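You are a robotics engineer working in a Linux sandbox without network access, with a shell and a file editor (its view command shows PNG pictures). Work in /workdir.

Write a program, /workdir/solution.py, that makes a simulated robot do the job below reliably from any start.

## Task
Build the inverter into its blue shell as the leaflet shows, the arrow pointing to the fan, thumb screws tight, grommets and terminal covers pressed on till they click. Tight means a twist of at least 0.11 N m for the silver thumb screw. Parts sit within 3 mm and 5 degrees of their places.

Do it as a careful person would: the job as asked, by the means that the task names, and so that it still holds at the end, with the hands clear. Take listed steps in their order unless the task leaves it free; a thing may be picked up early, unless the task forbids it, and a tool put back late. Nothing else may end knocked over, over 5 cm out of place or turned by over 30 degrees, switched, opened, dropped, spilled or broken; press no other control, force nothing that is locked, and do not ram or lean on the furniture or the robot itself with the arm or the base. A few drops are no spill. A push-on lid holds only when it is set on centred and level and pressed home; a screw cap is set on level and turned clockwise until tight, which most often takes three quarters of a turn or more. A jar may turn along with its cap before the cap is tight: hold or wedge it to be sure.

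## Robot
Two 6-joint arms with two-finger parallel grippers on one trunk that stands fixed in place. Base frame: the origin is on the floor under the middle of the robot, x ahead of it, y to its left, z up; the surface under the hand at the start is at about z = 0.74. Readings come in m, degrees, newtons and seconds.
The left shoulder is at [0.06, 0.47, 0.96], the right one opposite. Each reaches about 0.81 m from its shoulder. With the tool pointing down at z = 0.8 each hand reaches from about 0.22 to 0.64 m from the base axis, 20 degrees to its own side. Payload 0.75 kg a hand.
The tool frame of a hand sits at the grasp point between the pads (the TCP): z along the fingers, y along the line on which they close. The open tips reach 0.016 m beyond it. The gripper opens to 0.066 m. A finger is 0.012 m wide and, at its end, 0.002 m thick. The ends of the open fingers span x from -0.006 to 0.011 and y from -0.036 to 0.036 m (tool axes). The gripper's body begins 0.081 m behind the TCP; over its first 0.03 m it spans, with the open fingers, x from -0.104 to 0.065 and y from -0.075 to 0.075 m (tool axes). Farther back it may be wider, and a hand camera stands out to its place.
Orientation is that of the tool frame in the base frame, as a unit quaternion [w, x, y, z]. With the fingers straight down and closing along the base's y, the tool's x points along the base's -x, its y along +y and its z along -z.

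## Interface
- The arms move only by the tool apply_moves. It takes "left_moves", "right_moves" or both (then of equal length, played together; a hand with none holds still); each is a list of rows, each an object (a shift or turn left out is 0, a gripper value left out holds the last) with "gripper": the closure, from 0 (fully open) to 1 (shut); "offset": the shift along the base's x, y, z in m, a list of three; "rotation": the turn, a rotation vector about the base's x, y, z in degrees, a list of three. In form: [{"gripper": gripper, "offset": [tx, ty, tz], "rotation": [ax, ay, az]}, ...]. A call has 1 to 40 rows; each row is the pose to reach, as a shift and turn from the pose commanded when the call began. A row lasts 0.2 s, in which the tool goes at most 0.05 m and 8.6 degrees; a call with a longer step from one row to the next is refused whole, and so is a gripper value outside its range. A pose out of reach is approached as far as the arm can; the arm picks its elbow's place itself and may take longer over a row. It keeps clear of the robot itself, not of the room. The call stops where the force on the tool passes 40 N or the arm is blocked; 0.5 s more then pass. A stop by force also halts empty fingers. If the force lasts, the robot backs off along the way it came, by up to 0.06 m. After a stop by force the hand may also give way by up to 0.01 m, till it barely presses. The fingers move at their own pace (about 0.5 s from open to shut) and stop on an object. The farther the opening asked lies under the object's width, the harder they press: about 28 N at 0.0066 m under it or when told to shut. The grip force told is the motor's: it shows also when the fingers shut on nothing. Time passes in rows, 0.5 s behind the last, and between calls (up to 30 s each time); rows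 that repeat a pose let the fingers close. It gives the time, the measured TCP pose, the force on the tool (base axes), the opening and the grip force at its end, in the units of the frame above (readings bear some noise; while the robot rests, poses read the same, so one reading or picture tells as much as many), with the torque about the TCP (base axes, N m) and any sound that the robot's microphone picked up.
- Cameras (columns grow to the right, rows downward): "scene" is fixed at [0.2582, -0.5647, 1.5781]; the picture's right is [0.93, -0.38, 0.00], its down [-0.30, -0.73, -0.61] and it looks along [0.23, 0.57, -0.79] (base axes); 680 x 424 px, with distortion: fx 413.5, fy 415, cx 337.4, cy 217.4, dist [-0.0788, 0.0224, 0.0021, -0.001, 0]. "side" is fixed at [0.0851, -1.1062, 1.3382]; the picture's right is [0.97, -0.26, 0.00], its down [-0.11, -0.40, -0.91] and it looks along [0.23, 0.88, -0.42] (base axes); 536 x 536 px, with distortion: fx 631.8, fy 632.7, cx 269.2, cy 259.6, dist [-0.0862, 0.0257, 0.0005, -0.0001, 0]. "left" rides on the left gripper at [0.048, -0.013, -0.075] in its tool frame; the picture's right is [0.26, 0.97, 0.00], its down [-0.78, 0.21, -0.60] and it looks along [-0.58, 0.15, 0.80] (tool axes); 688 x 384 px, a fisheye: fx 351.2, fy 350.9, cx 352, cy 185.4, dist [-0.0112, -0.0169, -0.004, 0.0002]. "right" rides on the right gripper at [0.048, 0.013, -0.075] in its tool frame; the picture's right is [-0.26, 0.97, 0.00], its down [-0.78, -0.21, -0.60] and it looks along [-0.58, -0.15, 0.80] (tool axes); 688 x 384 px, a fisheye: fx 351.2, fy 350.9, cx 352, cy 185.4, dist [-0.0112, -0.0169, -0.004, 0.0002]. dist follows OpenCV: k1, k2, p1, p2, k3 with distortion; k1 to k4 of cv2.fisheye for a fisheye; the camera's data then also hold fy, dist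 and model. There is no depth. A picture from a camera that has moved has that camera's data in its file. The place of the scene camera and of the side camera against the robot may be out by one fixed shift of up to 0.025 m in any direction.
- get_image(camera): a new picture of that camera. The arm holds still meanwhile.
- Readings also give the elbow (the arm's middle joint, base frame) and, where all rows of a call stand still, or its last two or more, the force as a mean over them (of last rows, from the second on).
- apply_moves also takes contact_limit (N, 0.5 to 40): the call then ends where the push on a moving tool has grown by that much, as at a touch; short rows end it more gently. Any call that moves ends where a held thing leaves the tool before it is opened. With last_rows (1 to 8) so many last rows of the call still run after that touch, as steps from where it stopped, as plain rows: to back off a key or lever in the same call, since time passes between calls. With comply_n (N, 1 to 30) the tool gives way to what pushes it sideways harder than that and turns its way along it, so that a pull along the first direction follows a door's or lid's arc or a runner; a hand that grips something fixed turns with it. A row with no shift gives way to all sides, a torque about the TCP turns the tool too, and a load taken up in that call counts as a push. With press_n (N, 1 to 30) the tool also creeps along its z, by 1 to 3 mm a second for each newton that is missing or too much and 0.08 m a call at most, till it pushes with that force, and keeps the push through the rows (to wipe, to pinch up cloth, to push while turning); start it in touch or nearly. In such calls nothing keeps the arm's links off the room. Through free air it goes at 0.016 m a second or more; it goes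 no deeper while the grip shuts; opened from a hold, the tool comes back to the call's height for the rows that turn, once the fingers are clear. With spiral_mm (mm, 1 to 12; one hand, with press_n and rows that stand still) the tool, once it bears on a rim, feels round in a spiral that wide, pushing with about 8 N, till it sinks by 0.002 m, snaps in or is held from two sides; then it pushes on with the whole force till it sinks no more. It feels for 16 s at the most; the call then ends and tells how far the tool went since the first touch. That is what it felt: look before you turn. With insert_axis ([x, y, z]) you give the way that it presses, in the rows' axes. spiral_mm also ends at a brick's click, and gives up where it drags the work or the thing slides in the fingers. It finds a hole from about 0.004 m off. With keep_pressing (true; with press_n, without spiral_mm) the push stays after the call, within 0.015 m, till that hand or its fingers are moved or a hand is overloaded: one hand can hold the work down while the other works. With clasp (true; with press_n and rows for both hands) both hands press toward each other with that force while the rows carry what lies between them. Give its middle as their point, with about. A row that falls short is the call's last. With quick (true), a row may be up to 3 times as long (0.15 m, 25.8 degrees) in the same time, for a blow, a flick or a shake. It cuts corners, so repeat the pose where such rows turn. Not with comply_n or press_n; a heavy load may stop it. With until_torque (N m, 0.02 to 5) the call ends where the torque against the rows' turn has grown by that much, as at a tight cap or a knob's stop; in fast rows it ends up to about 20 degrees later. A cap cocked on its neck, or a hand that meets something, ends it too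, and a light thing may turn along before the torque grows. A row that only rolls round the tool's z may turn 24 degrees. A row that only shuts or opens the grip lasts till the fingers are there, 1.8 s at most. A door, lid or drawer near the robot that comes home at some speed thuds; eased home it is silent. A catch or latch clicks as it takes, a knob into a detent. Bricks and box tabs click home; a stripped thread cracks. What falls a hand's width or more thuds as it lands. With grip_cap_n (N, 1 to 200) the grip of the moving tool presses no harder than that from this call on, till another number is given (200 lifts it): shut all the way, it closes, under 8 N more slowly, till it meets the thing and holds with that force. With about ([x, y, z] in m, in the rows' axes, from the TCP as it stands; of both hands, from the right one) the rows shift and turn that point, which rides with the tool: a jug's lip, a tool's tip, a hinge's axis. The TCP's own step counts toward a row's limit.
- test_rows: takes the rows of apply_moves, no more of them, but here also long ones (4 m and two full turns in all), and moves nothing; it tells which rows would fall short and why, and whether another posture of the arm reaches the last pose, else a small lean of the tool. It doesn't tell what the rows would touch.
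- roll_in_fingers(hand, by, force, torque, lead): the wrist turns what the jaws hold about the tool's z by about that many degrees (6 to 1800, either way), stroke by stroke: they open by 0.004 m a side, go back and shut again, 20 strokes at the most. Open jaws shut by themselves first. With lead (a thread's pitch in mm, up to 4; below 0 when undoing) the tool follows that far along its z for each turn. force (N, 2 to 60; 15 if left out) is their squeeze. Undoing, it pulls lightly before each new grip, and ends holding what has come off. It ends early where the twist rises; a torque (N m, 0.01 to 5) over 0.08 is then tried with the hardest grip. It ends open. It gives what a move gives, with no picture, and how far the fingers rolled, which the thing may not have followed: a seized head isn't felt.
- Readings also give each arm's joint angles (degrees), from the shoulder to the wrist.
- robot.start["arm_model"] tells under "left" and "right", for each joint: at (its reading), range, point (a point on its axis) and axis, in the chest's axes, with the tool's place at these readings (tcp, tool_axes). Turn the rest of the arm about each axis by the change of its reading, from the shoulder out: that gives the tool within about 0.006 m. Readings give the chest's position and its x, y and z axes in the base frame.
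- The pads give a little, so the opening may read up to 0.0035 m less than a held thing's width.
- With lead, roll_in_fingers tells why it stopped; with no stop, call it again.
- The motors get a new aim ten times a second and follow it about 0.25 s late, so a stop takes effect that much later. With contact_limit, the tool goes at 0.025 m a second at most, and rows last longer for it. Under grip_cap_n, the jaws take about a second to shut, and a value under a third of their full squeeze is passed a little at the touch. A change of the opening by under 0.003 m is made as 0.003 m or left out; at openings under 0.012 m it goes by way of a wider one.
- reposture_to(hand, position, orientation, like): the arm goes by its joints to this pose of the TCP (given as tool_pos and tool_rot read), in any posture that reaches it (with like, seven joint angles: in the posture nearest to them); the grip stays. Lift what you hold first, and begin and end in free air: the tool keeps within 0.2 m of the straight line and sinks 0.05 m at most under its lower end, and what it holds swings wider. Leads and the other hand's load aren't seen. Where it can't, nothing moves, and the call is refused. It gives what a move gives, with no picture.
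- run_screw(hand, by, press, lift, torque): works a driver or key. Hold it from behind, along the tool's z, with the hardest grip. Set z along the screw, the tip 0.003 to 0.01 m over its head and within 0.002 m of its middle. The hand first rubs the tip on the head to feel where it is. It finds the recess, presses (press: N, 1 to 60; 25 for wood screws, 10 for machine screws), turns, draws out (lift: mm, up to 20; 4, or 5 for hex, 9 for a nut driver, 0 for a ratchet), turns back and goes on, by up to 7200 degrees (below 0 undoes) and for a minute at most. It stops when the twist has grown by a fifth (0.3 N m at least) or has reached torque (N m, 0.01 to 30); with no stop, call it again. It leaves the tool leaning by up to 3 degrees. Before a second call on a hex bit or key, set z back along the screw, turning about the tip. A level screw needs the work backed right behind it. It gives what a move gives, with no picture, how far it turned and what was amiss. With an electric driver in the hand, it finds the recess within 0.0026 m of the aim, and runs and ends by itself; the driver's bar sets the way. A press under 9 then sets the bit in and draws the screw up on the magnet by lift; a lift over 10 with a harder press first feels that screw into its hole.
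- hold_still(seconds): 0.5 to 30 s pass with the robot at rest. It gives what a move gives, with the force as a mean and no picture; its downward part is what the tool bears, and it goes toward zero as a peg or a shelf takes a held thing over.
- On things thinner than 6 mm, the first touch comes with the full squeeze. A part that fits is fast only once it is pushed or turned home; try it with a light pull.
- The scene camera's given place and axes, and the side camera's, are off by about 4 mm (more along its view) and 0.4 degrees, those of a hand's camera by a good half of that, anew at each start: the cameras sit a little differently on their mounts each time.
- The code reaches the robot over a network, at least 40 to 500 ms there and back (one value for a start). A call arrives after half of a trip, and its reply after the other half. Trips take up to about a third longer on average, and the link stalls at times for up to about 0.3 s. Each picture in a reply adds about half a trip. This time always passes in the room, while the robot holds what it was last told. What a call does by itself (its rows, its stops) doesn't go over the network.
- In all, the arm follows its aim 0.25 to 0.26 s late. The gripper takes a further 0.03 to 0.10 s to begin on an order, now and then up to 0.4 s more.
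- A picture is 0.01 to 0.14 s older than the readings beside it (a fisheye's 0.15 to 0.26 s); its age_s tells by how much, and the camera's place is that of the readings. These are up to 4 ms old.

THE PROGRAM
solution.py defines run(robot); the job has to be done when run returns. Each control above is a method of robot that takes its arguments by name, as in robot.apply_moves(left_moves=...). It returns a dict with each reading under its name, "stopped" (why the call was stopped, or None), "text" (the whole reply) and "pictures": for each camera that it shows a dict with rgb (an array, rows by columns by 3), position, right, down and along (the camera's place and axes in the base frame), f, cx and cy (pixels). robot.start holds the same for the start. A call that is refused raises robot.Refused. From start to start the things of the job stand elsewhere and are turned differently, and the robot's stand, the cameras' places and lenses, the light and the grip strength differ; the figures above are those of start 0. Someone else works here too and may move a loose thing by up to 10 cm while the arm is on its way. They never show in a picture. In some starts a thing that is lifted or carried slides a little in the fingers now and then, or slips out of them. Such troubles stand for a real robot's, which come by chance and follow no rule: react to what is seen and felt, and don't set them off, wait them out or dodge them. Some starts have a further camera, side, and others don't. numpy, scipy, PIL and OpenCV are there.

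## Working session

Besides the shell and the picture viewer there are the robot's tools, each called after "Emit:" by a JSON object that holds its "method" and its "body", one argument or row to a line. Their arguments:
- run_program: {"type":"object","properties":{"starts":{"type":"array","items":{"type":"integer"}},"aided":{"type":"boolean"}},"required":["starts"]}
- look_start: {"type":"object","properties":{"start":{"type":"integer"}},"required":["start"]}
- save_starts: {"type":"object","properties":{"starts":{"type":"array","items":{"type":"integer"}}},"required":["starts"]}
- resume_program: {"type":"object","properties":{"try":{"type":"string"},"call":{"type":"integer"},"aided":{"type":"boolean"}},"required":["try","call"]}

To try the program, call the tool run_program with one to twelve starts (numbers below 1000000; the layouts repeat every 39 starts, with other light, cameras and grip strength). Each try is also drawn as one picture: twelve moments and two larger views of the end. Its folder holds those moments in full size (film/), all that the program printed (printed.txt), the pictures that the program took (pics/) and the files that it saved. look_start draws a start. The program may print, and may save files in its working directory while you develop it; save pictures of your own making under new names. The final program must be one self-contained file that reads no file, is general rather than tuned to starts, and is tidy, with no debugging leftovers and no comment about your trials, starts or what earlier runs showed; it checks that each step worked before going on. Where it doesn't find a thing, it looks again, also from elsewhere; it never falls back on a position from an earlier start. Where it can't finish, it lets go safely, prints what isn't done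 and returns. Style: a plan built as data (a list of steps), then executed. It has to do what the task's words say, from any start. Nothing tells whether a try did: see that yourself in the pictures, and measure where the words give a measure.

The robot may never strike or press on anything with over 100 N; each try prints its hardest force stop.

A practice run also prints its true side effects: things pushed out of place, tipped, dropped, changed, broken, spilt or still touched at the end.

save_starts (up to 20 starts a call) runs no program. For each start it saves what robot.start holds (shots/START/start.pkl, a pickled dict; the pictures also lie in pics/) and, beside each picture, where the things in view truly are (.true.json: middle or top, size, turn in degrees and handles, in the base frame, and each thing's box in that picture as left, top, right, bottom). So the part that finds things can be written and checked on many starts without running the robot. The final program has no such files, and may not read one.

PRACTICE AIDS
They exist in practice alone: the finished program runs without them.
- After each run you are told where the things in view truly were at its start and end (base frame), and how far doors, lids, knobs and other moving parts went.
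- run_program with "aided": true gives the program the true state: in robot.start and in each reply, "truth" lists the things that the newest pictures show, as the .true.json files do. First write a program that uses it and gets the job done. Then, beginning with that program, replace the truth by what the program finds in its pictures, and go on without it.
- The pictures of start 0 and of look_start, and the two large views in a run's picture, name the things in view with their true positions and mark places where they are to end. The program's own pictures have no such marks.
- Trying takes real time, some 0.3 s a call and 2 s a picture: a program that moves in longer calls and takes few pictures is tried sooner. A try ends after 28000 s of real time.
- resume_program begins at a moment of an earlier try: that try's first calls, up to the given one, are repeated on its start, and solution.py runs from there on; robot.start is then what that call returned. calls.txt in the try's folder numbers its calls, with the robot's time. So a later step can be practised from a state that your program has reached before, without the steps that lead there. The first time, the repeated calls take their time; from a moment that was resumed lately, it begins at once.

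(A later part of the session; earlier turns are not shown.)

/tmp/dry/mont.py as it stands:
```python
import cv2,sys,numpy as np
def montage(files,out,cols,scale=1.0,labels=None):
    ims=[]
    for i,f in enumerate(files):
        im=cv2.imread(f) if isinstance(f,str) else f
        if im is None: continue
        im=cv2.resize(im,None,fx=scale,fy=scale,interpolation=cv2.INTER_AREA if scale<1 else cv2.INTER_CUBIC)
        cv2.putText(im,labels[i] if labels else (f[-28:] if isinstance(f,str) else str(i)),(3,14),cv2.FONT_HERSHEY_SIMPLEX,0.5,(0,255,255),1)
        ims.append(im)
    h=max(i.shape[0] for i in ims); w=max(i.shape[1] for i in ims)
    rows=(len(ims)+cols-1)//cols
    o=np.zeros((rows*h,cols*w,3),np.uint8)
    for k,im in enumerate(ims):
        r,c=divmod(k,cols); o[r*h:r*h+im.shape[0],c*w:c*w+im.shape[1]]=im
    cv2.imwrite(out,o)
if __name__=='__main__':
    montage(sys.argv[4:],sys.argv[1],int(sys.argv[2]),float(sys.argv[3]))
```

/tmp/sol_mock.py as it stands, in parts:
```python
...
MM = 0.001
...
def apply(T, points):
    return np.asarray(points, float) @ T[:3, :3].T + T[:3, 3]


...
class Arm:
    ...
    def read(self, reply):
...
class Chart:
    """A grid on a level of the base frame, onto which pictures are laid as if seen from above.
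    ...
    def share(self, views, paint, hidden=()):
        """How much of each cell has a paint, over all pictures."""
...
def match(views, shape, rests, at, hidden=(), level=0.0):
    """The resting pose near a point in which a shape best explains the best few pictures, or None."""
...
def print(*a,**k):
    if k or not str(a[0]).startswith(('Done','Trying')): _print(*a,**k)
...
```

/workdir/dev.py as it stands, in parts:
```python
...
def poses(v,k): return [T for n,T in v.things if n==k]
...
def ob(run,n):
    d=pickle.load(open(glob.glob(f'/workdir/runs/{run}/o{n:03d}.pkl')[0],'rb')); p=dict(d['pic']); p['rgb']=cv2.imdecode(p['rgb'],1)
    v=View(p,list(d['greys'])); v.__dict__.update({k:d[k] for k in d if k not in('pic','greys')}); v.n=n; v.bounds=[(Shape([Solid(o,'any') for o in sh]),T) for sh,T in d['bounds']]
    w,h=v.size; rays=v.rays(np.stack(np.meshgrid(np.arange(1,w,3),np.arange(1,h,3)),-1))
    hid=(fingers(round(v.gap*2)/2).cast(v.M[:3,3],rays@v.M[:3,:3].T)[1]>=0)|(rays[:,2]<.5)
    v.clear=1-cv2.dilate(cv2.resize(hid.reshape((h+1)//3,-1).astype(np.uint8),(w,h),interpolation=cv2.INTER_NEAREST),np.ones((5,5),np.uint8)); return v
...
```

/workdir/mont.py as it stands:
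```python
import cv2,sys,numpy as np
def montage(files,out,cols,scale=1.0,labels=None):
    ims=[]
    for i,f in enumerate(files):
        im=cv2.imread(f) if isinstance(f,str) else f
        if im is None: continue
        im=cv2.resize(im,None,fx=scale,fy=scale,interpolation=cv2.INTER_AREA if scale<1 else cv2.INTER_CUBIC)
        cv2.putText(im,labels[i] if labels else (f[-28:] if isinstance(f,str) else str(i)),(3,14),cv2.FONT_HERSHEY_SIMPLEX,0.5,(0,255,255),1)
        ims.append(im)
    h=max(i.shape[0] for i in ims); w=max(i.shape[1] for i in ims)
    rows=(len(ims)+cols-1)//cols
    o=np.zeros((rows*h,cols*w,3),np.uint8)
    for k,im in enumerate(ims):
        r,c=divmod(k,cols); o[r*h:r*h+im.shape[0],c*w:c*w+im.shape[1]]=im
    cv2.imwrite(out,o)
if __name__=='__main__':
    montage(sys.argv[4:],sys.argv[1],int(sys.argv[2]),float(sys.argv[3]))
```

View /workdir/v/see.png

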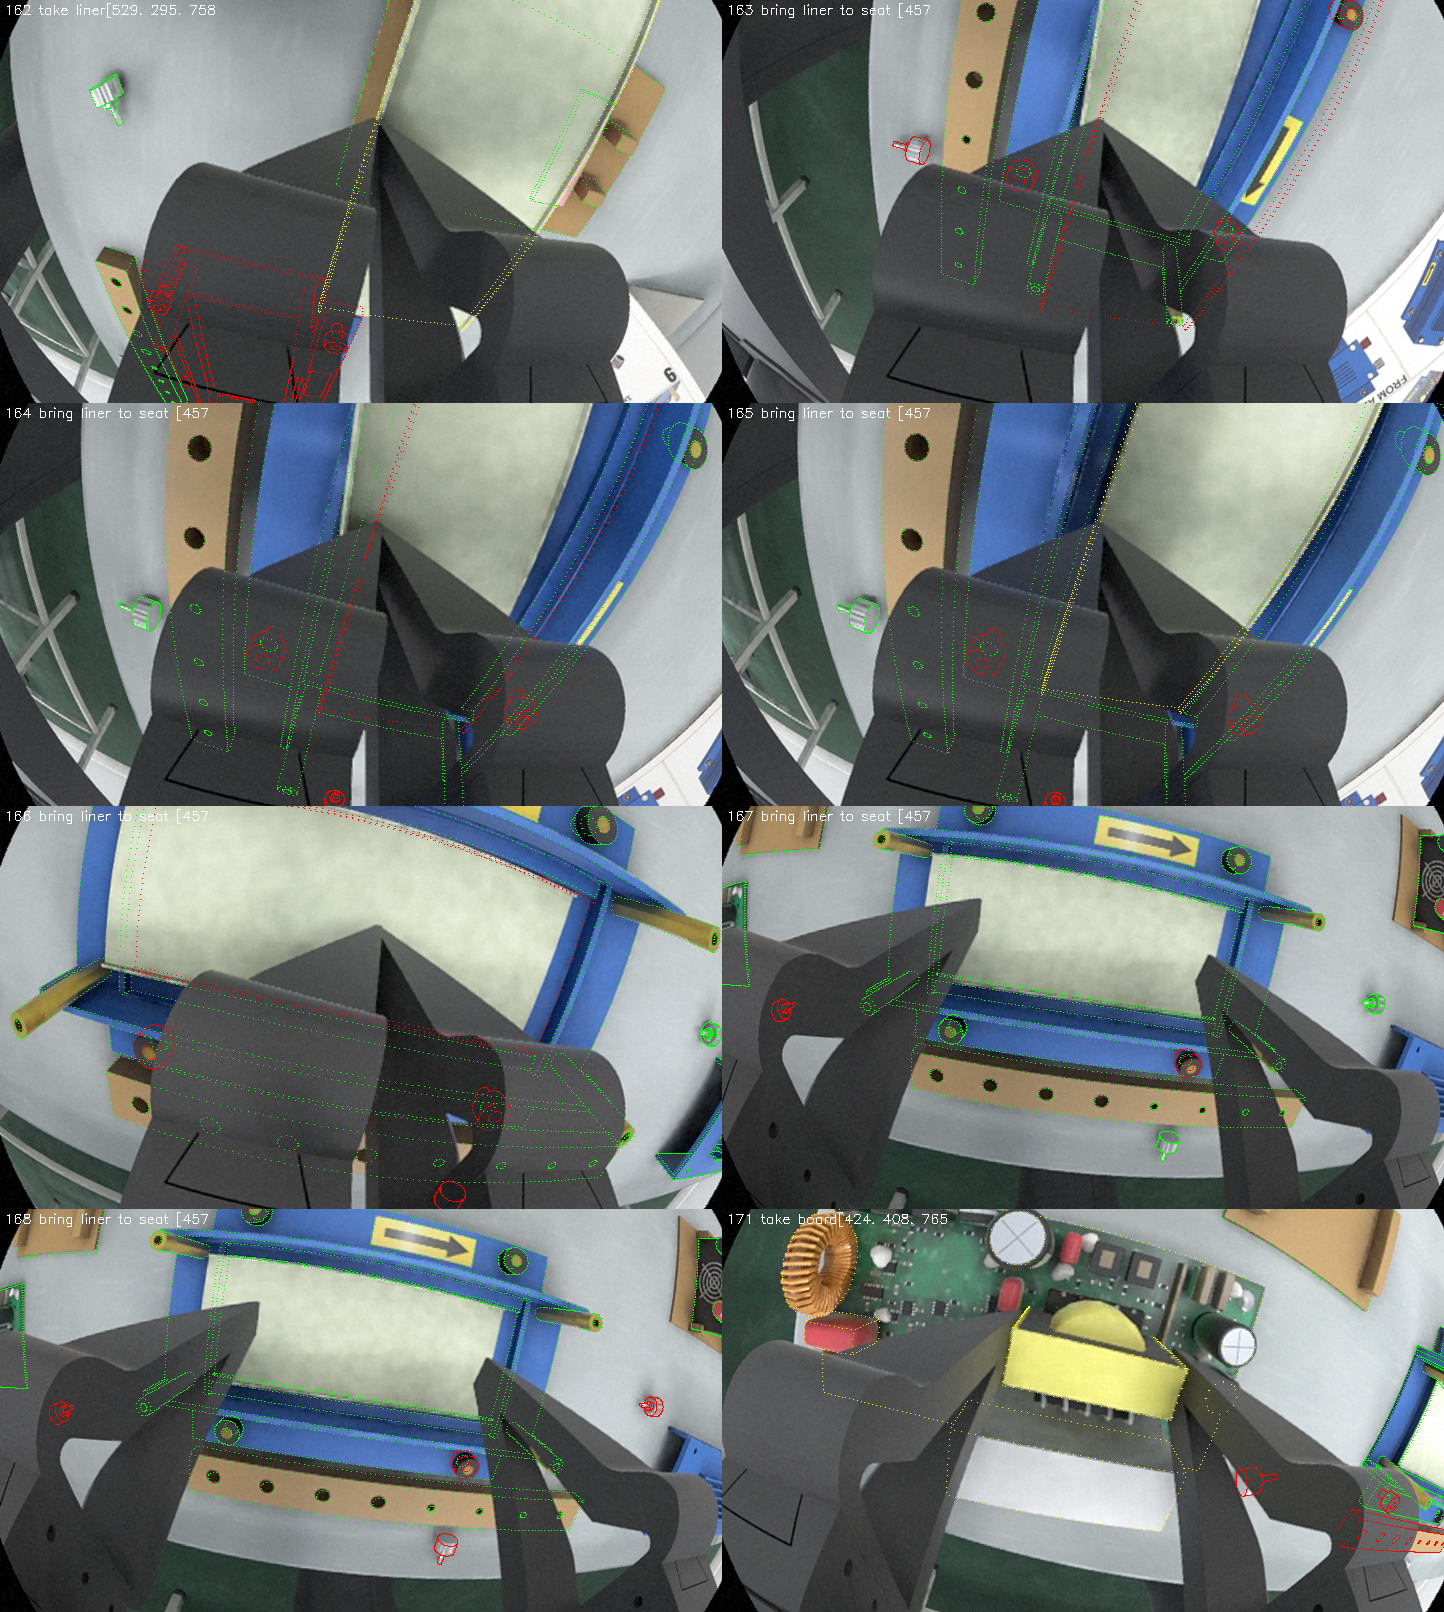

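```bash
cd /workdir; for r in runs/060_start*; do echo $r $(stat -c %y $r/o001.pkl | cut -c12-19) $(stat -c %y $r/log.txt | cut -c12-19) $(stat -c %y $r/film.png | cut -c12-19); done; stat -c %y solution.py; df -h /workdir | tail -1; for r in runs/05[389]_start* runs/060_start*; do awk -v r=$r '/result liner/{print r, prev; print "   ", $0} {prev=substr($0,1,40)}' $r/log.txt; done | paste - - | sed -E 's/ +/ /g' | cut -c6-190
```

```text
runs/060_start285 03:16:24 04:09:07 00:00:00
runs/060_start297 03:16:47 04:26:19 00:00:00
runs/060_start299 03:16:37 04:14:28 00:00:00
runs/060_start300 03:16:25 04:17:23 00:00:00
runs/060_start301 03:16:25 04:14:09 00:00:00
runs/060_start304 03:16:51 04:14:29 00:00:00
runs/060_start307 03:16:51 04:05:36 00:00:00
runs/060_start309 03:16:37 04:16:10 00:00:00
runs/060_start328 03:16:36 04:15:13 00:00:00
runs/060_start330 03:16:34 04:08:14 00:00:00
runs/060_start331 03:16:25 04:15:06 00:00:00
runs/060_start334 03:16:52 04:19:02 00:00:00
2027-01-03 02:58:33.668705901 +0000
/dev/vda        252G   80G  1.7G  99% /
053_start172 o133 l liner:0.48/0.1 low:0.79/0.1 stri	 result liner True [-0.4 3.2 1. 0.6 -0.3 -1.5] TRUEOFF[-0.1 4.1 2.5] y-1 t3
053_start174 o95 l liner:0.49/1.3 low:0.78/0.1 strip	 result liner True [-1. -0.7 -0. 0.1 0.1 -0.1] TRUEOFF[1. 1. 0.5] y0 t0
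053_start175 o105 l liner:0.55/0.2 low:0.85/0.1 stri	 result liner True [ 0.3 1. 0.8 0.4 0. -0.6] TRUEOFF[-1. -0.1 2.5] y0 t3
053_start176 o133 l liner:0.59/0.0 low:0.73/0.0 stri	 result liner True [ 0.8 -0.1 0.1 0.1 -0. -0.2] TRUEOFF[ 1.2 -0.7 0.5] y0 t0
053_start178 o260 l liner:0.51/3.8 low:0.92/0.4 stri	 result liner True [ 0.4 0.3 0.2 0.1 0. -0.1] TRUEOFF[1. 0.2 0.5] y-1 t0
053_start180 o116 l liner:0.49/0.1 low:0.82/0.1 stri	 result liner True [-0.6 0.2 -0.3 0.1 0.1 -0.4] TRUEOFF[-1. 1. 0.5] y0 t0
053_start184 o155 l liner:0.59/6.9 board:0.37/1.8 st	 result liner True [ 0.4 7. 1.6 0.4 0.6 -20.6] TRUEOFF[-1. -0.1 0.5] y0 t0
053_start186 o228 l liner:0.57/4.5 low:0.85/1.5 stan	 result liner True [ 2. 0.8 -0.2 -0.1 0.2 -0.2] TRUEOFF[-1. 0.2 0.5] y0 t0
053_start188 o120 l liner:0.59/6.7 low:0.89/1.6 stri	 result liner True [-1.2 -1.7 -2. -0.9 -0.2 0. ] TRUEOFF[0. 1. 0.5] y0 t0
053_start189 o111 l liner:0.88/8.0 low:0.84/0.3 up:0	 result liner True [ 0.5 -0.3 0.1 -0.2 -0.1 -0.2] TRUEOFF[ 0.9 -0.5 0.5] y-1 t0
053_start191 o124 l liner:0.59/0.1 low:0.73/0.1 stri	 result liner True [-0.5 -0.3 -0.1 -0.2 -0.1 -0.2] TRUEOFF[0.8 0.5 0.5] y0 t0
053_start194 o166 l liner:0.55/0.1 low:0.77/0.1 stri	 result liner True [-0.9 -0.7 0.3 -0.5 0.1 0. ] TRUEOFF[0.5 0.8 0.5] y0 t0
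058_start235 o93 l liner:0.75/1.6 low:0.78/0.8 strip	 result liner True [-1.2 -1.7 -2. -4.4 -0.4 0.5] TRUEOFF[-0.3 -1. 0.5] y0 t0
058_start238 o132 l liner:0.57/0.2 low:0.73/0.2 stri	 result liner True [ 1. -0.1 -0.8 0.3 0. -0. ] TRUEOFF[-2. 1. 0.5] y0 t0
058_start239 o110 l liner:0.63/8.3 low:0.81/0.0 stri	 result liner True [-0.8 1. 0.1 -0.1 0.2 0. ] TRUEOFF[-0.7 2.1 0.5] y0 t0
058_start241 o120 l liner:0.72/0.2 low:0.76/0.1 stri	 result liner True [-1.4 1.1 -2.5 2.3 0.1 0. ] TRUEOFF[-1. 0.2 0.5] y0 t0
058_start244 o143 l liner:0.46/0.3 low:0.77/0.2 stri	 result liner True [ 1.1 0. -0.1 0. -0.1 0. ] TRUEOFF[ 1. -0. 0.5] y0 t0
058_start248 o188 l liner:0.46/0.1 low:0.72/0.1 stri	 result liner True [-0.3 0.3 -0.3 0.2 -0.1 -0.6] TRUEOFF[0. 0. 0.5] y0 t0
058_start251 o372 l liner:0.76/2.3 low:0.86/0.2 stri	 result liner True [-0.8 -0. -0.6 0.4 -0. -0.1] TRUEOFF[1. 0. 0.5] y0 t0
058_start254 o140 l liner:0.49/0.2 low:0.77/0.2 stri	 result liner True [ 2.3 -0.3 0.1 -0.2 -0.1 0.1] TRUEOFF[-1. -1. 0.5] y0 t0
058_start257 o127 l liner:0.40/5.0 low:0.76/2.6 stri	 result liner True [-0.2 1.3 0.4 -0.4 0. -0.5] TRUEOFF[ 0.9 -1.1 0.5] y0 t0
058_start259 o137 l low:0.70/0.6 strip:0.77/0.6 stan	 result liner False [0. 0. 0. 0. 0. 0.] TRUEOFF[27.8 10.1 27.6] y4 t0
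058_start259 o149 l liner:0.52/0.0 low:0.89/0.0 stri	 result liner True [ 1.2 -0.7 -0.5 0.1 -0. -0. ] TRUEOFF[-1. 0.1 0.5] y0 t0
058_start263 o131 l liner:0.43/1.1 low:0.81/0.9 stri	 result liner True [-0.3 1.3 -0.2 0.1 0.1 0. ] TRUEOFF[-0.7 1.2 0.5] y0 t0
058_start271 o194 l liner:0.56/0.0 low:0.84/0.0 stri	 result liner True [ 0. -0.5 -0.3 0.2 0.2 0.1] TRUEOFF[0. 0. 0.5] y0 t0
059_start273 o100 l liner:0.48/0.1 low:0.83/0.0 stri	 result liner True [-0.4 -1. 0.1 0.1 -0. 0.1] TRUEOFF[ 0. -1. 0.5] y0 t0
059_start275 o144 l liner:0.56/1.4 low:0.70/1.1 stri	 result liner True [-0.6 -0.8 -0.2 0.4 -0.1 -0.1] TRUEOFF[-1. -0. 0.5] y0 t0
059_start276 o137 r low:0.62/2.2 strip:0.68/2.2 gro1	 result liner False [0. 0. 0. 0. 0. 0.] TRUEOFF[-38.5 -9. 27.6] y-5 t0
059_start276 o151 l liner:0.47/0.1 low:0.69/0.1 stri	 result liner True [ 1. 0.9 -0.2 0.9 0.3 -0. ] TRUEOFF[0. 0. 0.5] y0 t0
059_start279 o111 l liner:0.61/0.0 low:0.82/0.0 stri	 result liner True [ 0.2 -1.9 -1.4 -1.6 -0.3 0.1] TRUEOFF[-0.3 1. 0.5] y0 t0
059_start281 o110 l liner:0.62/0.5 low:0.88/0.1 boar	 result liner True [ 1.1 -0.6 -0.3 0.3 0.6 0.3] TRUEOFF[0. 0. 0.5] y0 t0
059_start282 o167 l strip:0.99/0.8 stand:1.00/0.7 sc	 result liner False [0. 0. 0. 0. 0. 0.] TRUEOFF[ 5.7 -5.7 6.5] y-1 t2
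059_start282 o187 r liner:0.52/0.2 low:0.80/0.2 stri	 result liner True [ 0. -1.8 -0.9 -2.3 -0.2 -0.2] TRUEOFF[ 0.3 -1. 0.5] y0 t0
059_start284 o98 l liner:0.43/0.2 low:0.81/0.2 strip	 result liner True [-0.1 -1.1 -0.8 -0.8 0.2 -0.1] TRUEOFF[0. 0. 0.5] y0 t0
059_start285 o122 l liner:0.49/0.1 low:0.79/0.1 stri	 result liner True [ 0.1 -1.6 -1. -0.2 -0.4 0.1] TRUEOFF[ 0.2 -1. 0.5] y0 t0
059_start286 o155 l low:0.76/0.2 strip:0.98/0.3 scr1	 result liner False [0. 0. 0. 0. 0. 0.] TRUEOFF[ -6.7 -19.1 17.5] y8 t22
059_start286 o176 l low:0.61/0.6 strip:0.96/0.6 stan	 result liner False [0. 0. 0. 0. 0. 0.] TRUEOFF[-11.5 -15.4 17.5] y9 t21
059_start286 o191 l low:0.56/0.3 strip:0.97/0.8 stan	 result liner False [0. 0. 0. 0. 0. 0.] TRUEOFF[-13.6 -25.2 19.5] y7 t25
059_start286 o204 l liner:0.58/0.1 low:0.78/0.1 stri	 result liner True [ 0.7 0.5 0.2 0.3 -0. -0.1] TRUEOFF[-1. -0. 0.5] y-1 t0
059_start288 o93 l low:0.82/0.3 strip:0.97/0.9 board	 result liner False [0. 0. 0. 0. 0. 0.] TRUEOFF[-4.4 24.9 19.5] y-7 t25
059_start288 o105 l liner:0.61/1.2 low:0.77/0.9 stri	 result liner True [-0.8 -0.5 -1.5 -0.9 -0.2 0.4] TRUEOFF[-0. 1. 0.5] y0 t0
059_start290 o207 l liner:0.50/0.1 low:0.77/0.1 stri	 result liner True [-0.1 -0.8 -0.3 0. 0.1 0.1] TRUEOFF[-0.1 -1. 0.5] y0 t0
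059_start294 o121 l liner:0.63/0.2 low:0.87/0.0 stri	 result liner True [-0.3 0.1 0.3 0.6 0. -0.2] TRUEOFF[0. 0. 0.5] y0 t0
060_start285 o122 l liner:0.55/1.3 low:0.81/1.1 stri	 result liner True [-0.4 -1.1 -0.1 -0.3 -0. -0.3] TRUEOFF[ 0.2 -1. 0.5] y0 t0
060_start297 o113 l liner:0.76/0.9 low:0.78/0.2 stri	 result liner True [-0.3 -0.6 -1.4 -3.2 0.9 0.1] TRUEOFF[0. 0. 0.5] y0 t0
060_start299 o128 l liner:0.48/0.0 low:0.74/0.0 stri	 result liner True [-1. -0.1 -0.6 0.1 -0. 0.1] TRUEOFF[-1. -0. 0.5] y0 t0
060_start300 o137 l liner:0.66/0.4 low:0.79/0.0 stri	 result liner True [-1.5 -0.9 -2.9 -1.8 0.1 0. ] TRUEOFF[-1. -1. 0.5] y0 t0
060_start301 o115 l liner:0.54/0.1 low:0.73/0.1 stri	 result liner True [ 0.6 -0.7 0.3 -0.7 0.1 -0. ] TRUEOFF[ 1. -1. 0.5] y0 t0
060_start304 o116 l liner:0.42/0.1 low:0.76/0.0 stri	 result liner True [-0.5 -0.9 0.4 -0.6 0.1 -0.1] TRUEOFF[-0. -1. 0.5] y0 t0
060_start307 o168 l liner:0.47/1.8 low:0.84/1.4 stri	 result liner True [ 0.1 -1.4 0.1 -0.1 -0.1 -0.5] TRUEOFF[ 9. -1. 4.5] y0 t3
060_start309 o123 l liner:0.58/0.2 low:0.82/0.1 stri	 result liner True [-0.1 0.2 -0.5 0.3 -0.1 0.2] TRUEOFF[0. 0. 0.5] y0 t0
060_start328 o139 l liner:0.56/0.1 low:0.76/0.1 stri	 result liner True [-0.1 -0.1 0.3 -0.2 0.3 -0.2] TRUEOFF[0. 0. 0.5] y0 t0
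060_start330 o100 l liner:0.54/0.0 low:0.82/0.0 stri	 result liner True [ 0. -0.9 -0.3 0.5 -0.1 0.1] TRUEOFF[-0.2 1. 0.5] y0 t0
060_start331 o111 l liner:0.54/0.1 low:0.80/0.0 boar	 result liner True [ 0.2 -0.6 0.1 0.3 -0.1 0.1] TRUEOFF[-0.1 1. 0.5] y0 t0
060_start334 o117 l liner:0.54/0.2 low:0.76/0.2 stri	 result liner True [-0.7 -2.2 -1.6 -1.1 0.1 0. ] TRUEOFF[-0.3 -1. 0.5] y0 t0
```

```bash
cd /workdir && cat src/g_world.py src/h_arm.py
```

```text
# ---------------------------------------------------------------- what is known of where things are

class Belief:
    """The joint covariance of the errors of all frames (an extended Kalman filter)."""

    def __init__(self):
        self.frames, self.P = [], np.zeros((0, 0))

    def learn(self, slope, before, change, after):
        """Take in that a twist with this slope and the covariance `before` was found to be `change`, within `after`."""
        gain = self.P @ slope.T @ np.linalg.inv(before)
        self.P = self.P - gain @ (before - after) @ gain.T
        self.P = (self.P + self.P.T) / 2
        for frame, step in zip(self.frames, (gain @ change).reshape(-1, 6)):
            frame.correct(step)


class Frame:
    """An uncertain pose `T` in a parent frame, or in the base frame. Its error is a twist in its own axes."""

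    def __init__(self, belief, parent, T, spread):
        self.belief, self.parent, self.T = belief, parent, T
        self.slot = slice(len(belief.P), len(belief.P) + 6)
        belief.frames.append(self)
        belief.P = block_diag(belief.P, spread)

    @property
    def pose(self):
        return self.parent.pose @ self.T if self.parent else self.T

    def slope(self, against=None):
        """How the errors of all frames show in this one's pose, or in its pose against another frame."""
        H = adjoint(inv(self.T)) @ self.parent.slope() if self.parent else np.zeros((6, len(self.belief.P)))
        H[:, self.slot] += np.eye(6)
        return H - adjoint(inv(self.pose) @ against.pose) @ against.slope() if against else H

    def spread(self, against=None):
        H = self.slope(against)
        return H @ self.belief.P @ H.T

    def correct(self, step):
        self.T = self.T @ untwist(step)

    def loosen(self, spread, kept=1.0):
        """Let the frame have moved by `spread`, keeping only a share of its earlier error."""
        P = self.belief.P
        P[self.slot] *= kept
        P[:, self.slot] *= kept
        P[self.slot, self.slot] += spread

    def put(self, parent, T, spread):
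        self.parent, self.T = parent, T
        self.loosen(spread, 0.0)

    def attach(self, parent):
        """From now on ride with another frame."""
        A = np.eye(len(self.belief.P))
        A[self.slot] = self.slope(parent)
        self.belief.P = A @ self.belief.P @ A.T
        self.T = inv(parent.pose) @ self.pose if parent else self.pose
        self.parent = parent


class Joints(Frame):
    """The tool's pose by the joints' readings `q`, each of which is off by an unknown `offset`."""

    def __init__(self, belief, chain, q):
        super().__init__(belief, None, None, np.diag(np.array([1.0, 0.5, 0.7, 2.5, 1.2, 2.5]) ** 2))
        self.chain, self.q, self.offset = chain, q, np.zeros(6)

    @property
    def pose(self):
        return self.chain.forward(self.q + self.offset)

    def slope(self, against=None):
        H = np.zeros((6, len(self.belief.P)))
        H[:, self.slot] = adjoint(pose(R=self.pose[:3, :3].T)) @ self.chain.jacobian(self.q + self.offset)
        return H

    def correct(self, step):
        self.offset = self.offset + step


class Thing(Frame):
    """`rest` tells how a thing lies while it is loose, `seat` where in the case it has been built in.

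    `berth` is where it was last let go; `haunts` are places where it was; `misses` counts the vain tries to take it.
    """

    def __init__(self, belief, kind):
        super().__init__(belief, None, shift(z=-1), doubt(0, 0))
        self.kind, self.shape, self.name = kind, kind.shape, kind.name
        self.rest = self.seat = self.berth = None
        self.haunts, self.facing = [], np.zeros(3)
        self.watched, self.misses = True, 0

    @property
    def lost(self):
        return self.rest is None and self.parent is None

    @property
    def middle(self):
        return apply(self.pose, self.shape.middle)

    def leeway(self, mm, degrees):
        """A covariance in the thing's own axes from spreads along and about the base's axes."""
        spread = carried(pose(R=self.pose[:3, :3].T), doubt(mm, degrees))
        if self.kind.small:
            spread[5], spread[:, 5] = 0, 0
        return spread

    def play(self):
        """How far a touch may have shifted the thing."""
        if self.parent:
            return doubt([0.5, 0.5, 1.5], [2, 2, 0]) if self.kind.small else doubt([1.5, 1.5, 0.7], [1.2, 0.7, 1])
        return self.leeway([6, 6, self.rest.rise / 2], [self.rest.lean / 2, self.rest.lean / 2, 10 if self.kind.small else 3])

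    def lie(self, T, rest, mm, degrees):
        """Take the thing to rest about here, give or take a shift on the bench and a turn about the vertical."""
        self.parent, self.T, self.rest = None, T, rest
        self.loosen(self.leeway([mm, mm, rest.rise], [rest.lean, rest.lean, degrees]), 0.0)

    def lose(self):
        self.haunts, self.facing, self.rest, self.seat = self.haunts + [self.middle], self.pose[:3, 0], None, None
        self.put(None, shift(z=-1), doubt(0, 0))

    def respin(self, S):
        """Turn the thing's frame by a turn under which it looks the same."""
        P, A = self.belief.P, adjoint(inv(S))
        P[self.slot] = A @ P[self.slot]
        P[:, self.slot] = P[:, self.slot] @ A.T
        self.T = self.T @ S


def measure(view, frame, shape, hidden_by=(), least=0.4, floor=doubt(0.15, 0.12), jolt=None):
    """Fit a shape where its frame is believed to be, and learn from the fit if that is a good one.

    `jolt` is a covariance by which the frame may have moved unnoticed. Returns the fit, and whether it was believed.
    """
    view.T = view.frame.pose
    guess, slope = frame.pose, frame.slope(view.frame)
    spread = slope @ frame.belief.P @ slope.T + floor
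    points, depth = shape.corners[::max(1, len(shape.corners) // 24)], 0
    if isinstance(shape, Face):  # a rim's size is not seen well enough to tell how far away it is
        ray = np.r_[unit(apply(inv(guess), view.T[:3, 3]) - shape.middle), 0, 0, 0]
        depth = np.outer(ray, ray) * 0.005 ** 2
        spread = spread + depth

    def fit_within(spread):
        sway = np.sqrt([np.trace(carried(shift(*-p), spread - depth)[:3, :3]) for p in points])
        pixels = np.median(sway * view.f[0] / np.linalg.norm(apply(guess, points) - view.T[:3, 3], axis=1))
        return fit_shape(view, shape, guess, spread, [r for r in (40, 28, 20, 14, 10) if r < 2.5 * pixels] + [6, 4, 2, 2], hidden_by)

    def surprise(fit):
        change = twist(inv(guess) @ fit.T)
        return change @ np.linalg.solve(spread, change)

    fit = fit_within(spread)
    if jolt is not None and (fit.cover < 0.85 or surprise(fit) > 14):
        other = fit_within(spread + jolt)
        if other.cover > max(least, fit.cover + (-0.03 if surprise(fit) > 14 else 0.08)) and other.seen > 0.7 * fit.seen:
            frame.loosen(jolt)
            fit, spread = other, spread + jolt
    believed = fit.cover >= least and fit.seen >= 12 and surprise(fit) < 30
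    if believed:
        frame.belief.learn(slope, spread, twist(inv(guess) @ fit.T), fit.spread)
        view.T = view.frame.pose
    return fit, believed


# ---------------------------------------------------------------- driving an arm

STIFFNESS = np.array([2.4, 4.6, 4.0, 0.7, 2.3, 0.15])  # N m for each degree
JUMP = np.array([0.18, 0.2, 0.3, 0.25, 0.45, 0.35])  # degrees by which each joint slips as it breaks free
CHANCE = np.random.default_rng(0)


class Arm:
    """One arm. `q` is where its joints are read, `aim` where they were told to go, `tool` where the fingers truly are."""

    def __init__(self, robot, side, belief):
        self.robot, self.side, self.chain = robot, side, Chain(side)
        self.joints = Joints(belief, self.chain, np.delete(robot.start[side + "_joint angles"], 2))
        self.tool = Frame(belief, self.joints, np.eye(4), doubt(0.8, 0.3))
        self.clicked = self.busy = False
        self.read(robot.start)
        mount = inv(self.chain.forward(self.q)) @ View(robot.start["pictures"][side]).T
        self.camera = Frame(belief, self.tool, mount, doubt([2.5, 2.5, 4.0], 0.25))
        self.aim, self.aim_known = self.q.copy(), False
        self.bias, self.drag = np.zeros(6), np.zeros(6)
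        self.load = self.leg = self.partner = self.view = None
        self.greys, self.spoilt, self.clockwise = [], [], self.chain.sense * np.eye(6)[5]

    @property
    def q(self):
        return self.joints.q

    def read(self, reply):
        self.reply = reply
        self.clicked |= any(line.startswith("heard") and ("snap" in line or "click" in line) for line in reply["text"].splitlines())
        self.gap = reply[self.side + "_finger_gap"] / MM
        self.force, self.moment = (np.array(reply[self.side + key]) for key in ("_contact_force", "_moment"))
        w, x, y, z = reply[self.side + "_tool_rot"]
        self.note(pose(reply[self.side + "_tool_pos"], Rotation.from_quat([x, y, z, w]).as_matrix()),
                  np.delete(reply[self.side + "_joint angles"], 2))

    def note(self, T, q):
        """Take in the tool's pose as read. What the offsets leave unexplained fades as the posture changes."""
        for _ in range(2):
            J = self.chain.jacobian(q) / np.array([1e-4] * 3 + [1e-3] * 3)[:, None]
            now = self.chain.forward(q)
            miss = np.r_[(T - now)[:3, 3] / 1e-4, now[:3, :3] @ twist(inv(now) @ T)[3:] / 1e-3]
            q = q + np.linalg.solve(J.T @ J + np.eye(6) / 0.1 ** 2, J.T @ miss)
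        moved = norm((q - self.q) * (1, 1, 1, 0.5, 0.5, 0.3))
        kept = np.exp(-moved / 40)
        self.tool.T = untwist(kept * twist(self.tool.T))
        self.tool.loosen((1 - kept ** 2) * doubt(0.9, 0.35) + min(1.0, moved) * doubt(0.12, 0.05), kept)
        self.joints.q = q

    def joints_for_all(self, poses):
        """The readings at which the fingers truly have each of these poses; NaN where they cannot."""
        return self.chain.inverse(poses @ inv(self.tool.T)) - self.joints.offset

    def joints_for(self, T):
        q = self.joints_for_all(T)
        return None if np.isnan(q[0]) else q

    def reach(self, T):
        q = self.joints_for(T)
        if q is None:
            raise Trouble("a place is out of the %s arm's reach" % self.side)
        return q

    def pose_at(self, q):
        return self.chain.forward(q + self.joints.offset) @ self.tool.T

    # ---- moving

    def lead(self, q, strain):
        """The aim that holds joints at q against weight, with a share of each one's friction (-1 to 1) taken up."""
        sag, friction = lag(self.chain, q)
        return q - sag - self.bias + (friction + self.drag) * strain

    def aims_for(self, path):
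        """The aims that take the joints along a path, and leave them at its end with no strain."""
        aims, q, strain = [], self.q, np.zeros(6)
        for goal in path:
            strain, q = np.clip(strain + (goal - q) / 0.1, -1, 1), goal
            aims.append(self.lead(goal, strain))
        return aims + [aims[-1], self.lead(q, 0)]

    def rows_for(self, aims):
        first, rows = self.chain.forward(self.aim), []
        for T in map(self.chain.forward, aims):
            rows.append({"offset": (T - first)[:3, 3].tolist(), "rotation": np.degrees(twist(T @ inv(first))[3:]).tolist()})
        return rows

    def play(self, aims, gap=None, **options):
        """Send joint aims as rows, splitting those that are too long. The fingers close at once, and open only on arrival."""
        steps = []
        for a, b in zip([self.aim] + list(aims), aims):
            metres, degrees = gap_between(self.chain.forward(a), self.chain.forward(b))
            rolling = self.aim_known and not (a - b)[:5].any()
            rows = abs(a - b)[5] / 22.0 if rolling else max(metres / 0.046, degrees / 8.0, abs(a - b)[5] / 12.0)
            steps += list(np.linspace(a, b, 2 + int(rows))[1:])
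        while steps:
            now, steps = steps[:40], steps[40:]
            rows = self.rows_for(now)
            if gap is not None and (gap < self.gap or not steps):
                for row in rows if gap < self.gap else rows[-5:]:
                    row["gripper"] = float(np.clip(1 - gap / FINGER_TRAVEL, 0, 1))
            self.read(self.robot.apply_moves(**{self.side + "_moves": rows}, **options))
            self.aim = np.array(now[-1])
            hitch = self.reply["stopped"] or "hand out of reach" in self.reply["text"] and "kept back by the robot's own limits"
            if hitch:
                for arm in (self, self.partner) if self.reply["stopped"] else (self,):
                    arm.read(self.reply)
                    arm.lose_aim()
                if self.load and "left the tool" in hitch:
                    self.drop()
                raise Stopped("the %s hand was %s" % (self.side, hitch))

    def lose_aim(self):
        """The robot has set the aim by itself; it can only be guessed until the next absolute order."""
        self.aim, self.aim_known = self.lead(self.q, 0), False

    def regain_aim(self):
        """An absolute order is refused while the hands are very close; then this one first backs off towards its shoulder."""
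        if not self.aim_known:
            try:
                self.swing_to(self.q)
            except self.robot.Refused:
                away = 0.03 * (unit((self.chain.shoulder - self.tool.pose[:3, 3]) * (1, 1, 0)) + Z)
                self.read(self.robot.apply_moves(**{self.side + "_moves": [{"offset": (k * away).tolist()} for k in (1, 2, 2)]}))
                self.swing_to(self.q)

    def relax(self):
        """Stay here, and press on nothing."""
        self.play([self.lead(self.q, 0)] * 2)

    def unload(self):
        self.load, self.busy, self.bias, self.drag = None, False, np.zeros(6), np.zeros(6)

    def drop(self):
        """Give the load up for lost."""
        self.load.lose()
        self.unload()
        self.grip(self.leg.grasp.opening)

    @property
    def touches(self):
        """Whether something bears the hand up. Of the force's parts, only the vertical one is told well enough."""
        return self.force[2] > 7

    def steer(self, path, gap=None, free=True):
        """Take the joints along a path. In free air, what they fall short by is allowed for from then on."""
        start = self.q
        self.play(self.aims_for(path), gap)
        miss, late = self.q - path[-1], path[-1] - ([start] + list(path))[len(path) // 2]
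        if free and np.abs(miss).max() > 4:
            self.aim_known, self.bias = False, np.zeros(6)
            raise Stopped("the %s hand has not got where it was sent" % self.side)
        if free and not self.touches:
            sure = (np.abs(late) > 0.3) & (late * (path[-1] - start) > 0)
            self.bias += np.where(sure, np.where(np.abs(miss) > 0.4, 0.8, 0.35) * miss, 0)

    def line(self, goal, pace=0.025):
        """Joints along the straight line to a pose, slowing towards its end."""
        start = self.tool.pose
        metres, degrees = gap_between(start, goal)
        whole = left = max(metres, degrees * 4 * MM, 0.1 * MM)
        path = []
        while left > 0:
            left = max(0.0, left - np.clip(0.45 * left, 0.8 * MM, pace))
            path.append(self.reach(blend(start, goal, 1 - left / whole)))
        return path

    def glide(self, goal, gap=None, pace=0.025, free=True):
        self.steer(self.line(goal, pace), gap, free)

    def draw_back(self, distance):
        self.glide(self.tool.pose @ shift(z=-distance), pace=0.012, free=False)

    def leverage(self, spot):
        """The twist of a frame on the tool for each degree of each joint, and the degrees that take it a metre along its z.

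        One joint alone keeps it truest. A second one joins in only where the first would lead it too far aside.
        """
        J = adjoint(inv(self.tool.T @ spot)) @ self.joints.slope()[:, self.joints.slot]
        way = np.eye(6)[max((0, 1, 2, 4), key=lambda j: abs(unit(J[:3, j])[2]))]
        if abs(unit(J[:3] @ way)[2]) < 0.8:
            pairs = (J[:3] * np.isin(range(6), pair) for pair in itertools.combinations(range(5), 2))
            way = max((np.linalg.solve(A.T @ A + MM ** 2 * np.eye(6), A[2]) for A in pairs), key=J[2].dot)
        return J, way / (J[2] @ way)

    def nudge(self, step):
        """Move joints by a little, and learn from how far they got."""
        goal, way = self.q + step, np.sign(step)
        count = int(np.clip(np.abs(step).max() / 0.25, 1, 5))
        self.play([self.lead(q, way) for q in np.linspace(self.q, goal, count + 1)[1:]] + [self.lead(goal, way), self.lead(goal, 0)])
        miss = np.clip(self.q - goal, -1, 1) * np.abs(way) * (not self.touches)
        self.bias += 0.35 * miss
        self.drag = np.clip(self.drag - 0.25 * miss * way, -0.15, 0.8)

    def settle(self, goal, spot, slack, short=0.0, tries=10):
        """Bring a frame on the tool to `short` above its goal, on the arc by which `advance` goes there.

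        `slack` is the miss that will do, in mm and degrees. Joints slip by jumps, so this takes some tries.
        Returns the miss that is left, in units of the slack.
        """
        scale = np.r_[np.array(slack[:3]) * MM, np.radians(slack[3:])]
        for k in range(tries + 1):
            J, way = self.leverage(spot)
            slide = np.eye(6) - np.outer(J @ way * (1, 1, 0, 1, 1, 1), np.eye(6)[2]) * (short > 0)
            miss = (slide @ twist(inv(self.tool.pose @ spot) @ goal) + (0, 0, short, 0, 0, 0)) / scale
            if np.abs(miss).max() < 1 + 0.1 * k or k == tries or self.touches:
                return np.abs(miss).max()
            J = slide @ J / scale[:, None]
            moving = CHANCE.random((3000, 6)) < 0.5
            A = J * moving[:, None]
            steps = np.linalg.solve(A.transpose(0, 2, 1) @ A + 0.3 * np.eye(6), (miss @ A)[..., None])[..., 0]
            steps += moving * CHANCE.normal(size=steps.shape) * JUMP * CHANCE.random((len(steps), 1))
            steps[np.abs(steps) < 0.7 * JUMP] = 0
            cost = ((miss - steps @ J.T) ** 2).sum(axis=1) + (steps != 0) @ (0.2 * JUMP * np.linalg.norm(J, axis=0)) ** 2
            self.nudge(steps[np.argmin(cost + 0.3 * (steps ** 2).sum(axis=1) + 1e3 * ~steps.any(axis=1))])

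    def advance(self, spot, distance):
        """Move a frame on the tool a little way down its z."""
        self.play(self.aims_for(np.linspace(self.q, self.q - self.leverage(spot)[1] * distance, 4)[1:]))

    def swing_to(self, q):
        """Go to joints through free air by an absolute order, after which the aim is known."""
        aim = self.lead(q, np.clip((q - self.q) / 0.5, -1, 1))
        T = self.chain.forward(aim)
        x, y, z, w = Rotation.from_matrix(T[:3, :3]).as_quat()
        self.read(self.robot.reposture_to(hand=self.side, position=T[:3, 3].tolist(), orientation=[w, x, y, z],
                                          like=np.insert(aim, 2, 0).tolist()))
        self.aim, self.aim_known = aim, True

    def grip(self, gap, **options):
        """Open or shut the fingers to a gap in mm."""
        self.play([self.aim] * 2, gap, **options)

    def yielding(self, force, point):
        """By how many degrees the aims must lead the joints for a force (base axes) at a point of the tool (tool axes)."""
        J = np.degrees(self.chain.jacobian(self.q + self.joints.offset))
        return J.T @ np.r_[force, np.cross(self.tool.pose[:3, :3] @ point, force)] / STIFFNESS

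    def tremor(self, spot, reach, rows):
        """Changes of the aims that shake a frame on the tool by `reach`, and end in a rest.

        Only the pitch is stiff enough to keep a part sliding; meanwhile the rolls sweep it sideways.
        """
        lever, beats = np.linalg.norm(self.leverage(spot)[0][:3], axis=0), 2 * np.pi * (np.arange(rows) + 0.5)
        waves = np.c_[np.zeros((rows, 3)), np.sin(beats / rows) * (min(reach / lever[3], 1.5) + 0.3),
                      np.sign(np.sin(beats / 4)) * (reach / lever[4] + 0.5), np.sin(beats / 8)]
        return np.pad(waves, ((1, 2), (0, 0)))

    def rub(self, goal, spot, force, reach):
        """Press a frame on the tool down its z and rub it about, so that it slips in where it has caught."""
        q, down = self.reach(goal), -(goal @ spot)[:3, 2]
        strain = np.clip((self.reach(pose(0.01 * down) @ goal) - q) / 0.4, -1, 1) * (1, 1, 1, 0, 0, 0)
        self.play(self.lead(q, strain) + self.yielding(force * down, spot[:3, 3]) + self.tremor(spot, reach, 16))

    # ---- seeing

    def take(self, picture):
        """A picture of this hand's camera, placed as well as is known, with the fingers masked."""
        view = self.view = View(picture, self.greys)
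        view.arm, view.reply, view.q, view.fingers = self, self.reply, self.q, fingers(round(self.gap * 2) / 2)
        view.frame, view.T = self.camera, self.camera.pose
        width, height = view.size
        rays = view.rays(np.stack(np.meshgrid(np.arange(1, width, 3), np.arange(1, height, 3)), -1))
        own = self.camera.T
        hidden = (view.fingers.cast(own[:3, 3], rays @ own[:3, :3].T)[1] >= 0) | (rays[:, 2] < 0.5)
        hidden = cv2.resize(hidden.reshape((height + 1) // 3, -1).astype(np.uint8), (width, height), interpolation=cv2.INTER_NEAREST)
        view.clear = 1 - cv2.dilate(hidden, np.ones((5, 5), np.uint8))
        return view

    def picture(self):
        return self.robot.get_image(camera=self.side)["pictures"][self.side]

    def sight_fingers(self, picture):
        """Find how the camera sits on the hand from the open fingers in its picture. Tells whether they were seen."""
        view = View(picture)
        view.frame = self.camera
        return measure(view, self.tool, fingers(round(self.gap * 2) / 2), floor=doubt(0.1, 0.1), least=0.3)[1]
```

```bash
cd /workdir && du -sh runs v shots old 2>/dev/null; du -s runs/* | awk '{split($2,a,"_"); s[a[1]]+=$1} END{for(k in s) printf "%s %.1fG\n",k,s[k]/1e6}' | sort | tail -30; du -sh runs/060_start285/* | sort -h | tail -4; du -sh /tmp 2>/dev/null; df -h /workdir /tmp | tail -2
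```

```text
78G	runs
21M	v
185M	shots
2.6M	old
runs/031 0.0G
runs/032 1.5G
runs/033 0.0G
runs/034 0.0G
runs/035 7.1G
runs/036 0.0G
runs/037 0.3G
runs/038 0.2G
runs/039 0.0G
runs/040 7.5G
runs/041 0.2G
runs/042 0.1G
runs/043 0.0G
runs/044 8.8G
runs/045 0.0G
runs/046 0.0G
runs/047 12.2G
runs/048 7.2G
runs/049 0.0G
runs/050 0.0G
runs/051 0.0G
runs/052 0.0G
runs/053 8.9G
runs/054 0.1G
runs/055 2.0G
runs/056 0.4G
runs/057 0.0G
runs/058 8.0G
runs/059 7.7G
runs/060 7.1G
2.1M	runs/060_start285/ck1233.pkl
2.1M	runs/060_start285/ck1278.pkl
3.4M	runs/060_start285/film
109M	runs/060_start285/pics
15M	/tmp
/dev/vda        252G   80G  1.7G  99% /
/dev/vda        252G   80G  1.7G  99% /
```

```bash
cd /workdir && cat > t16.py <<'EOF'
from dev import *
import re
for p in sorted(glob.glob('runs/05[389]_*')+glob.glob('runs/060_*')):
    run=os.path.basename(p); L=open(p+'/log.txt').read().split('\n')
    for i,l in enumerate(L):
        if 'result liner' not in l: continue
        ns=[int(re.match(r' o(\d+)',x)[1]) for x in L[max(0,i-5):i] if re.match(r' o(\d+)',x)][-2:]
        try: V=[ob(run,n) for n in ns]
        except IndexError: continue
        C=poses(V[-1],'lower shell')[0]
        def pale(pts): return np.array([Chart(apply(C,np.array(q)*MM),MM,MM).share(V,'pale').mean() for q in pts])
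        ins=pale([(x,y,4) for x in (-60,0,60) for y in (-12,12)])
        ribs=[pale([(a*86.3,y,10.1) for y in (-24,-8,8,24)]).max() for a in (1,-1)]
        led=[pale([(x,a*40.5,4.9) for x in (-60,-20,20,60)]).max() for a in (1,-1)]
        print(run,ns[-1],ins,np.round(ribs,2),np.round(led,2),l.split('TRUEOFF')[-1],flush=True)
EOF
python t16.py
```

```text
053_start172 133 [0.97 0.97 0.97 0.97 0.97 0.92] [0. 0.] [0.22 0.  ] [-0.1  4.1  2.5] y-1 t3
053_start174 95 [0.   0.97 0.97 0.98 0.97 0.97] [0. 0.] [0. 0.] [1.  1.  0.5] y0 t0
053_start175 105 [0.97 0.97 0.97 0.97 0.97 0.97] [0. 0.] [0. 0.] [-1.  -0.1  2.5] y0 t3
053_start176 133 [0.97 0.97 0.97 0.97 0.97 0.97] [0. 0.] [0. 0.] [ 1.2 -0.7  0.5] y0 t0
053_start178 260 [0.97 0.92 0.97 0.98 0.97 0.97] [0. 0.] [0. 0.] [1.  0.2 0.5] y-1 t0
053_start180 116 [0.97 0.79 0.97 0.97 0.97 0.97] [0. 0.] [0. 0.] [-1.   1.   0.5] y0 t0
053_start184 155 [0.   0.97 0.97 0.97 0.96 0.96] [0.95 0.  ] [0.94 0.84] [-1.  -0.1  0.5] y0 t0
053_start186 228 [0.97 0.97 0.98 0.97 0.97 0.97] [0. 0.] [0. 0.] [-1.   0.2  0.5] y0 t0
053_start188 120 [0.   0.97 0.97 0.98 0.97 0.97] [0. 0.] [0. 0.] [0.  1.  0.5] y0 t0
053_start189 111 [0.59 0.73 0.93 0.95 0.97 0.97] [0. 0.] [0. 0.] [ 0.9 -0.5  0.5] y-1 t0
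053_start191 124 [0.97 0.97 0.97 0.97 0.97 0.97] [0. 0.] [0. 0.] [0.8 0.5 0.5] y0 t0
053_start194 166 [0.83 0.97 0.98 0.97 0.97 0.86] [0. 0.] [0. 0.] [0.5 0.8 0.5] y0 t0
058_start235 93 [0.97 0.97 0.98 0.97 0.97 0.97] [0. 0.] [0. 0.] [-0.3 -1.   0.5] y0 t0
058_start238 132 [0.97 0.97 0.97 0.97 0.97 0.67] [0. 0.] [0. 0.] [-2.   1.   0.5] y0 t0
058_start239 110 [0.83 0.97 0.97 0.98 0.97 0.97] [0. 0.] [0. 0.] [-0.7  2.1  0.5] y0 t0
058_start241 120 [0.97 0.97 0.97 0.98 0.97 0.97] [0. 0.] [0. 0.] [-1.   0.2  0.5] y0 t0
058_start244 143 [0.97 0.97 0.98 0.97 0.65 0.63] [0. 0.] [0. 0.] [ 1.  -0.   0.5] y0 t0
058_start248 188 [0.97 0.97 0.98 0.97 0.76 0.71] [0. 0.] [0. 0.] [0.  0.  0.5] y0 t0
058_start251 372 [0.96 0.96 0.97 0.97 0.97 0.97] [0. 0.] [0. 0.] [1.  0.  0.5] y0 t0
058_start254 140 [0.96 0.97 0.97 0.97 0.95 0.8 ] [0. 0.] [0. 0.] [-1.  -1.   0.5] y0 t0
058_start257 127 [0.97 0.97 0.97 0.97 0.92 0.88] [0. 0.] [0. 0.] [ 0.9 -1.1  0.5] y0 t0
058_start259 137 [0.   0.   0.97 0.97 0.96 0.96] [0. 0.] [0.97 0.97] [27.8 10.1 27.6] y4 t0
058_start259 149 [0.97 0.97 0.97 0.9  0.97 0.62] [0. 0.] [0. 0.] [-1.   0.1  0.5] y0 t0
058_start263 131 [0.97 0.93 0.97 0.98 0.94 0.92] [0. 0.] [0. 0.] [-0.7  1.2  0.5] y0 t0
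058_start271 194 [0.97 0.97 0.97 0.98 0.97 0.97] [0. 0.] [0. 0.] [0.  0.  0.5] y0 t0
059_start273 100 [0.97 0.78 0.97 0.96 0.97 0.97] [0. 0.] [0. 0.] [ 0.  -1.   0.5] y0 t0
059_start275 144 [0.97 0.95 0.97 0.97 0.97 0.97] [0. 0.] [0. 0.] [-1.  -0.   0.5] y0 t0
059_start276 137 [0.96 0.97 0.31 0.5  0.   0.  ] [0. 0.] [0.97 0.96] [-38.5  -9.   27.6] y-5 t0
059_start276 151 [0.97 0.97 0.98 0.97 0.97 0.91] [0. 0.] [0. 0.] [0.  0.  0.5] y0 t0
059_start279 111 [0.74 0.95 0.74 0.98 0.76 0.97] [0. 0.] [0. 0.] [-0.3  1.   0.5] y0 t0
059_start281 110 [0.97 0.97 0.97 0.97 0.96 0.97] [0. 0.] [0. 0.] [0.  0.  0.5] y0 t0
059_start282 167 [0.92 0.   0.96 0.   0.97 0.  ] [0.81 0.  ] [0.   0.66] [ 5.7 -5.7  6.5] y-1 t2
059_start282 187 [0.97 0.92 0.98 0.97 0.97 0.97] [0. 0.] [0. 0.] [ 0.3 -1.   0.5] y0 t0
059_start284 98 [0.97 0.97 0.98 0.97 0.97 0.87] [0. 0.] [0. 0.] [0.  0.  0.5] y0 t0
059_start285 122 [0.85 0.97 0.97 0.97 0.97 0.93] [0. 0.] [0. 0.] [ 0.2 -1.   0.5] y0 t0
059_start286 155 [0.9  0.   0.97 0.88 0.96 0.93] [0.52 0.96] [0.   0.97] [ -6.7 -19.1  17.5] y8 t22
059_start286 176 [0.88 0.26 0.97 0.97 0.96 0.86] [0.   0.93] [0.   0.89] [-11.5 -15.4  17.5] y9 t21
059_start286 191 [0.64 0.   0.68 0.07 0.94 0.68] [0.   0.48] [0.  0.7] [-13.6 -25.2  19.5] y7 t25
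059_start286 204 [0.88 0.97 0.97 0.98 0.97 0.  ] [0. 0.] [0. 0.] [-1.  -0.   0.5] y-1 t0
059_start288 93 [0.   0.97 0.   0.97 0.91 0.96] [0.17 0.96] [0.96 0.  ] [-4.4 24.9 19.5] y-7 t25
059_start288 105 [0.97 0.97 0.98 0.97 0.43 0.95] [0. 0.] [0. 0.] [-0.   1.   0.5] y0 t0
059_start290 207 [0.86 0.97 0.98 0.97 0.   0.28] [0. 0.] [0. 0.] [-0.1 -1.   0.5] y0 t0
059_start294 121 [0.65 0.97 0.97 0.98 0.97 0.  ] [0. 0.] [0. 0.] [0.  0.  0.5] y0 t0
060_start285 122 [0.9  0.97 0.97 0.97 0.97 0.92] [0. 0.] [0. 0.] [ 0.2 -1.   0.5] y0 t0
060_start297 113 [0.97 0.75 0.98 0.97 0.97 0.97] [0. 0.] [0. 0.] [0.  0.  0.5] y0 t0
060_start299 128 [0.97 0.69 0.97 0.97 0.97 0.97] [0. 0.] [0. 0.] [-1.  -0.   0.5] y0 t0
060_start300 137 [0.97 0.95 0.98 0.97 0.65 0.91] [0. 0.] [0. 0.] [-1.  -1.   0.5] y0 t0
060_start301 115 [0.97 0.97 0.97 0.98 0.97 0.74] [0. 0.] [0. 0.] [ 1.  -1.   0.5] y0 t0
060_start304 116 [0.97 0.97 0.97 0.98 0.97 0.57] [0. 0.] [0. 0.] [-0.  -1.   0.5] y0 t0
060_start307 168 [0.97 0.97 0.98 0.97 0.32 0.97] [0.97 0.  ] [0. 0.] [ 9.  -1.   4.5] y0 t3
060_start309 123 [0.97 0.97 0.97 0.98 0.97 0.7 ] [0. 0.] [0. 0.] [0.  0.  0.5] y0 t0
060_start328 139 [0.97 0.97 0.97 0.97 0.97 0.93] [0. 0.] [0. 0.] [0.  0.  0.5] y0 t0
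060_start330 100 [0.97 0.97 0.97 0.98 0.97 0.97] [0. 0.] [0. 0.] [-0.2  1.   0.5] y0 t0
060_start331 111 [0.97 0.97 0.97 0.98 0.   0.76] [0. 0.] [0. 0.] [-0.1  1.   0.5] y0 t0
060_start334 117 [0.97 0.22 0.98 0.97 0.97 0.78] [0. 0.] [0. 0.] [-0.3 -1.   0.5] y0 t0
```

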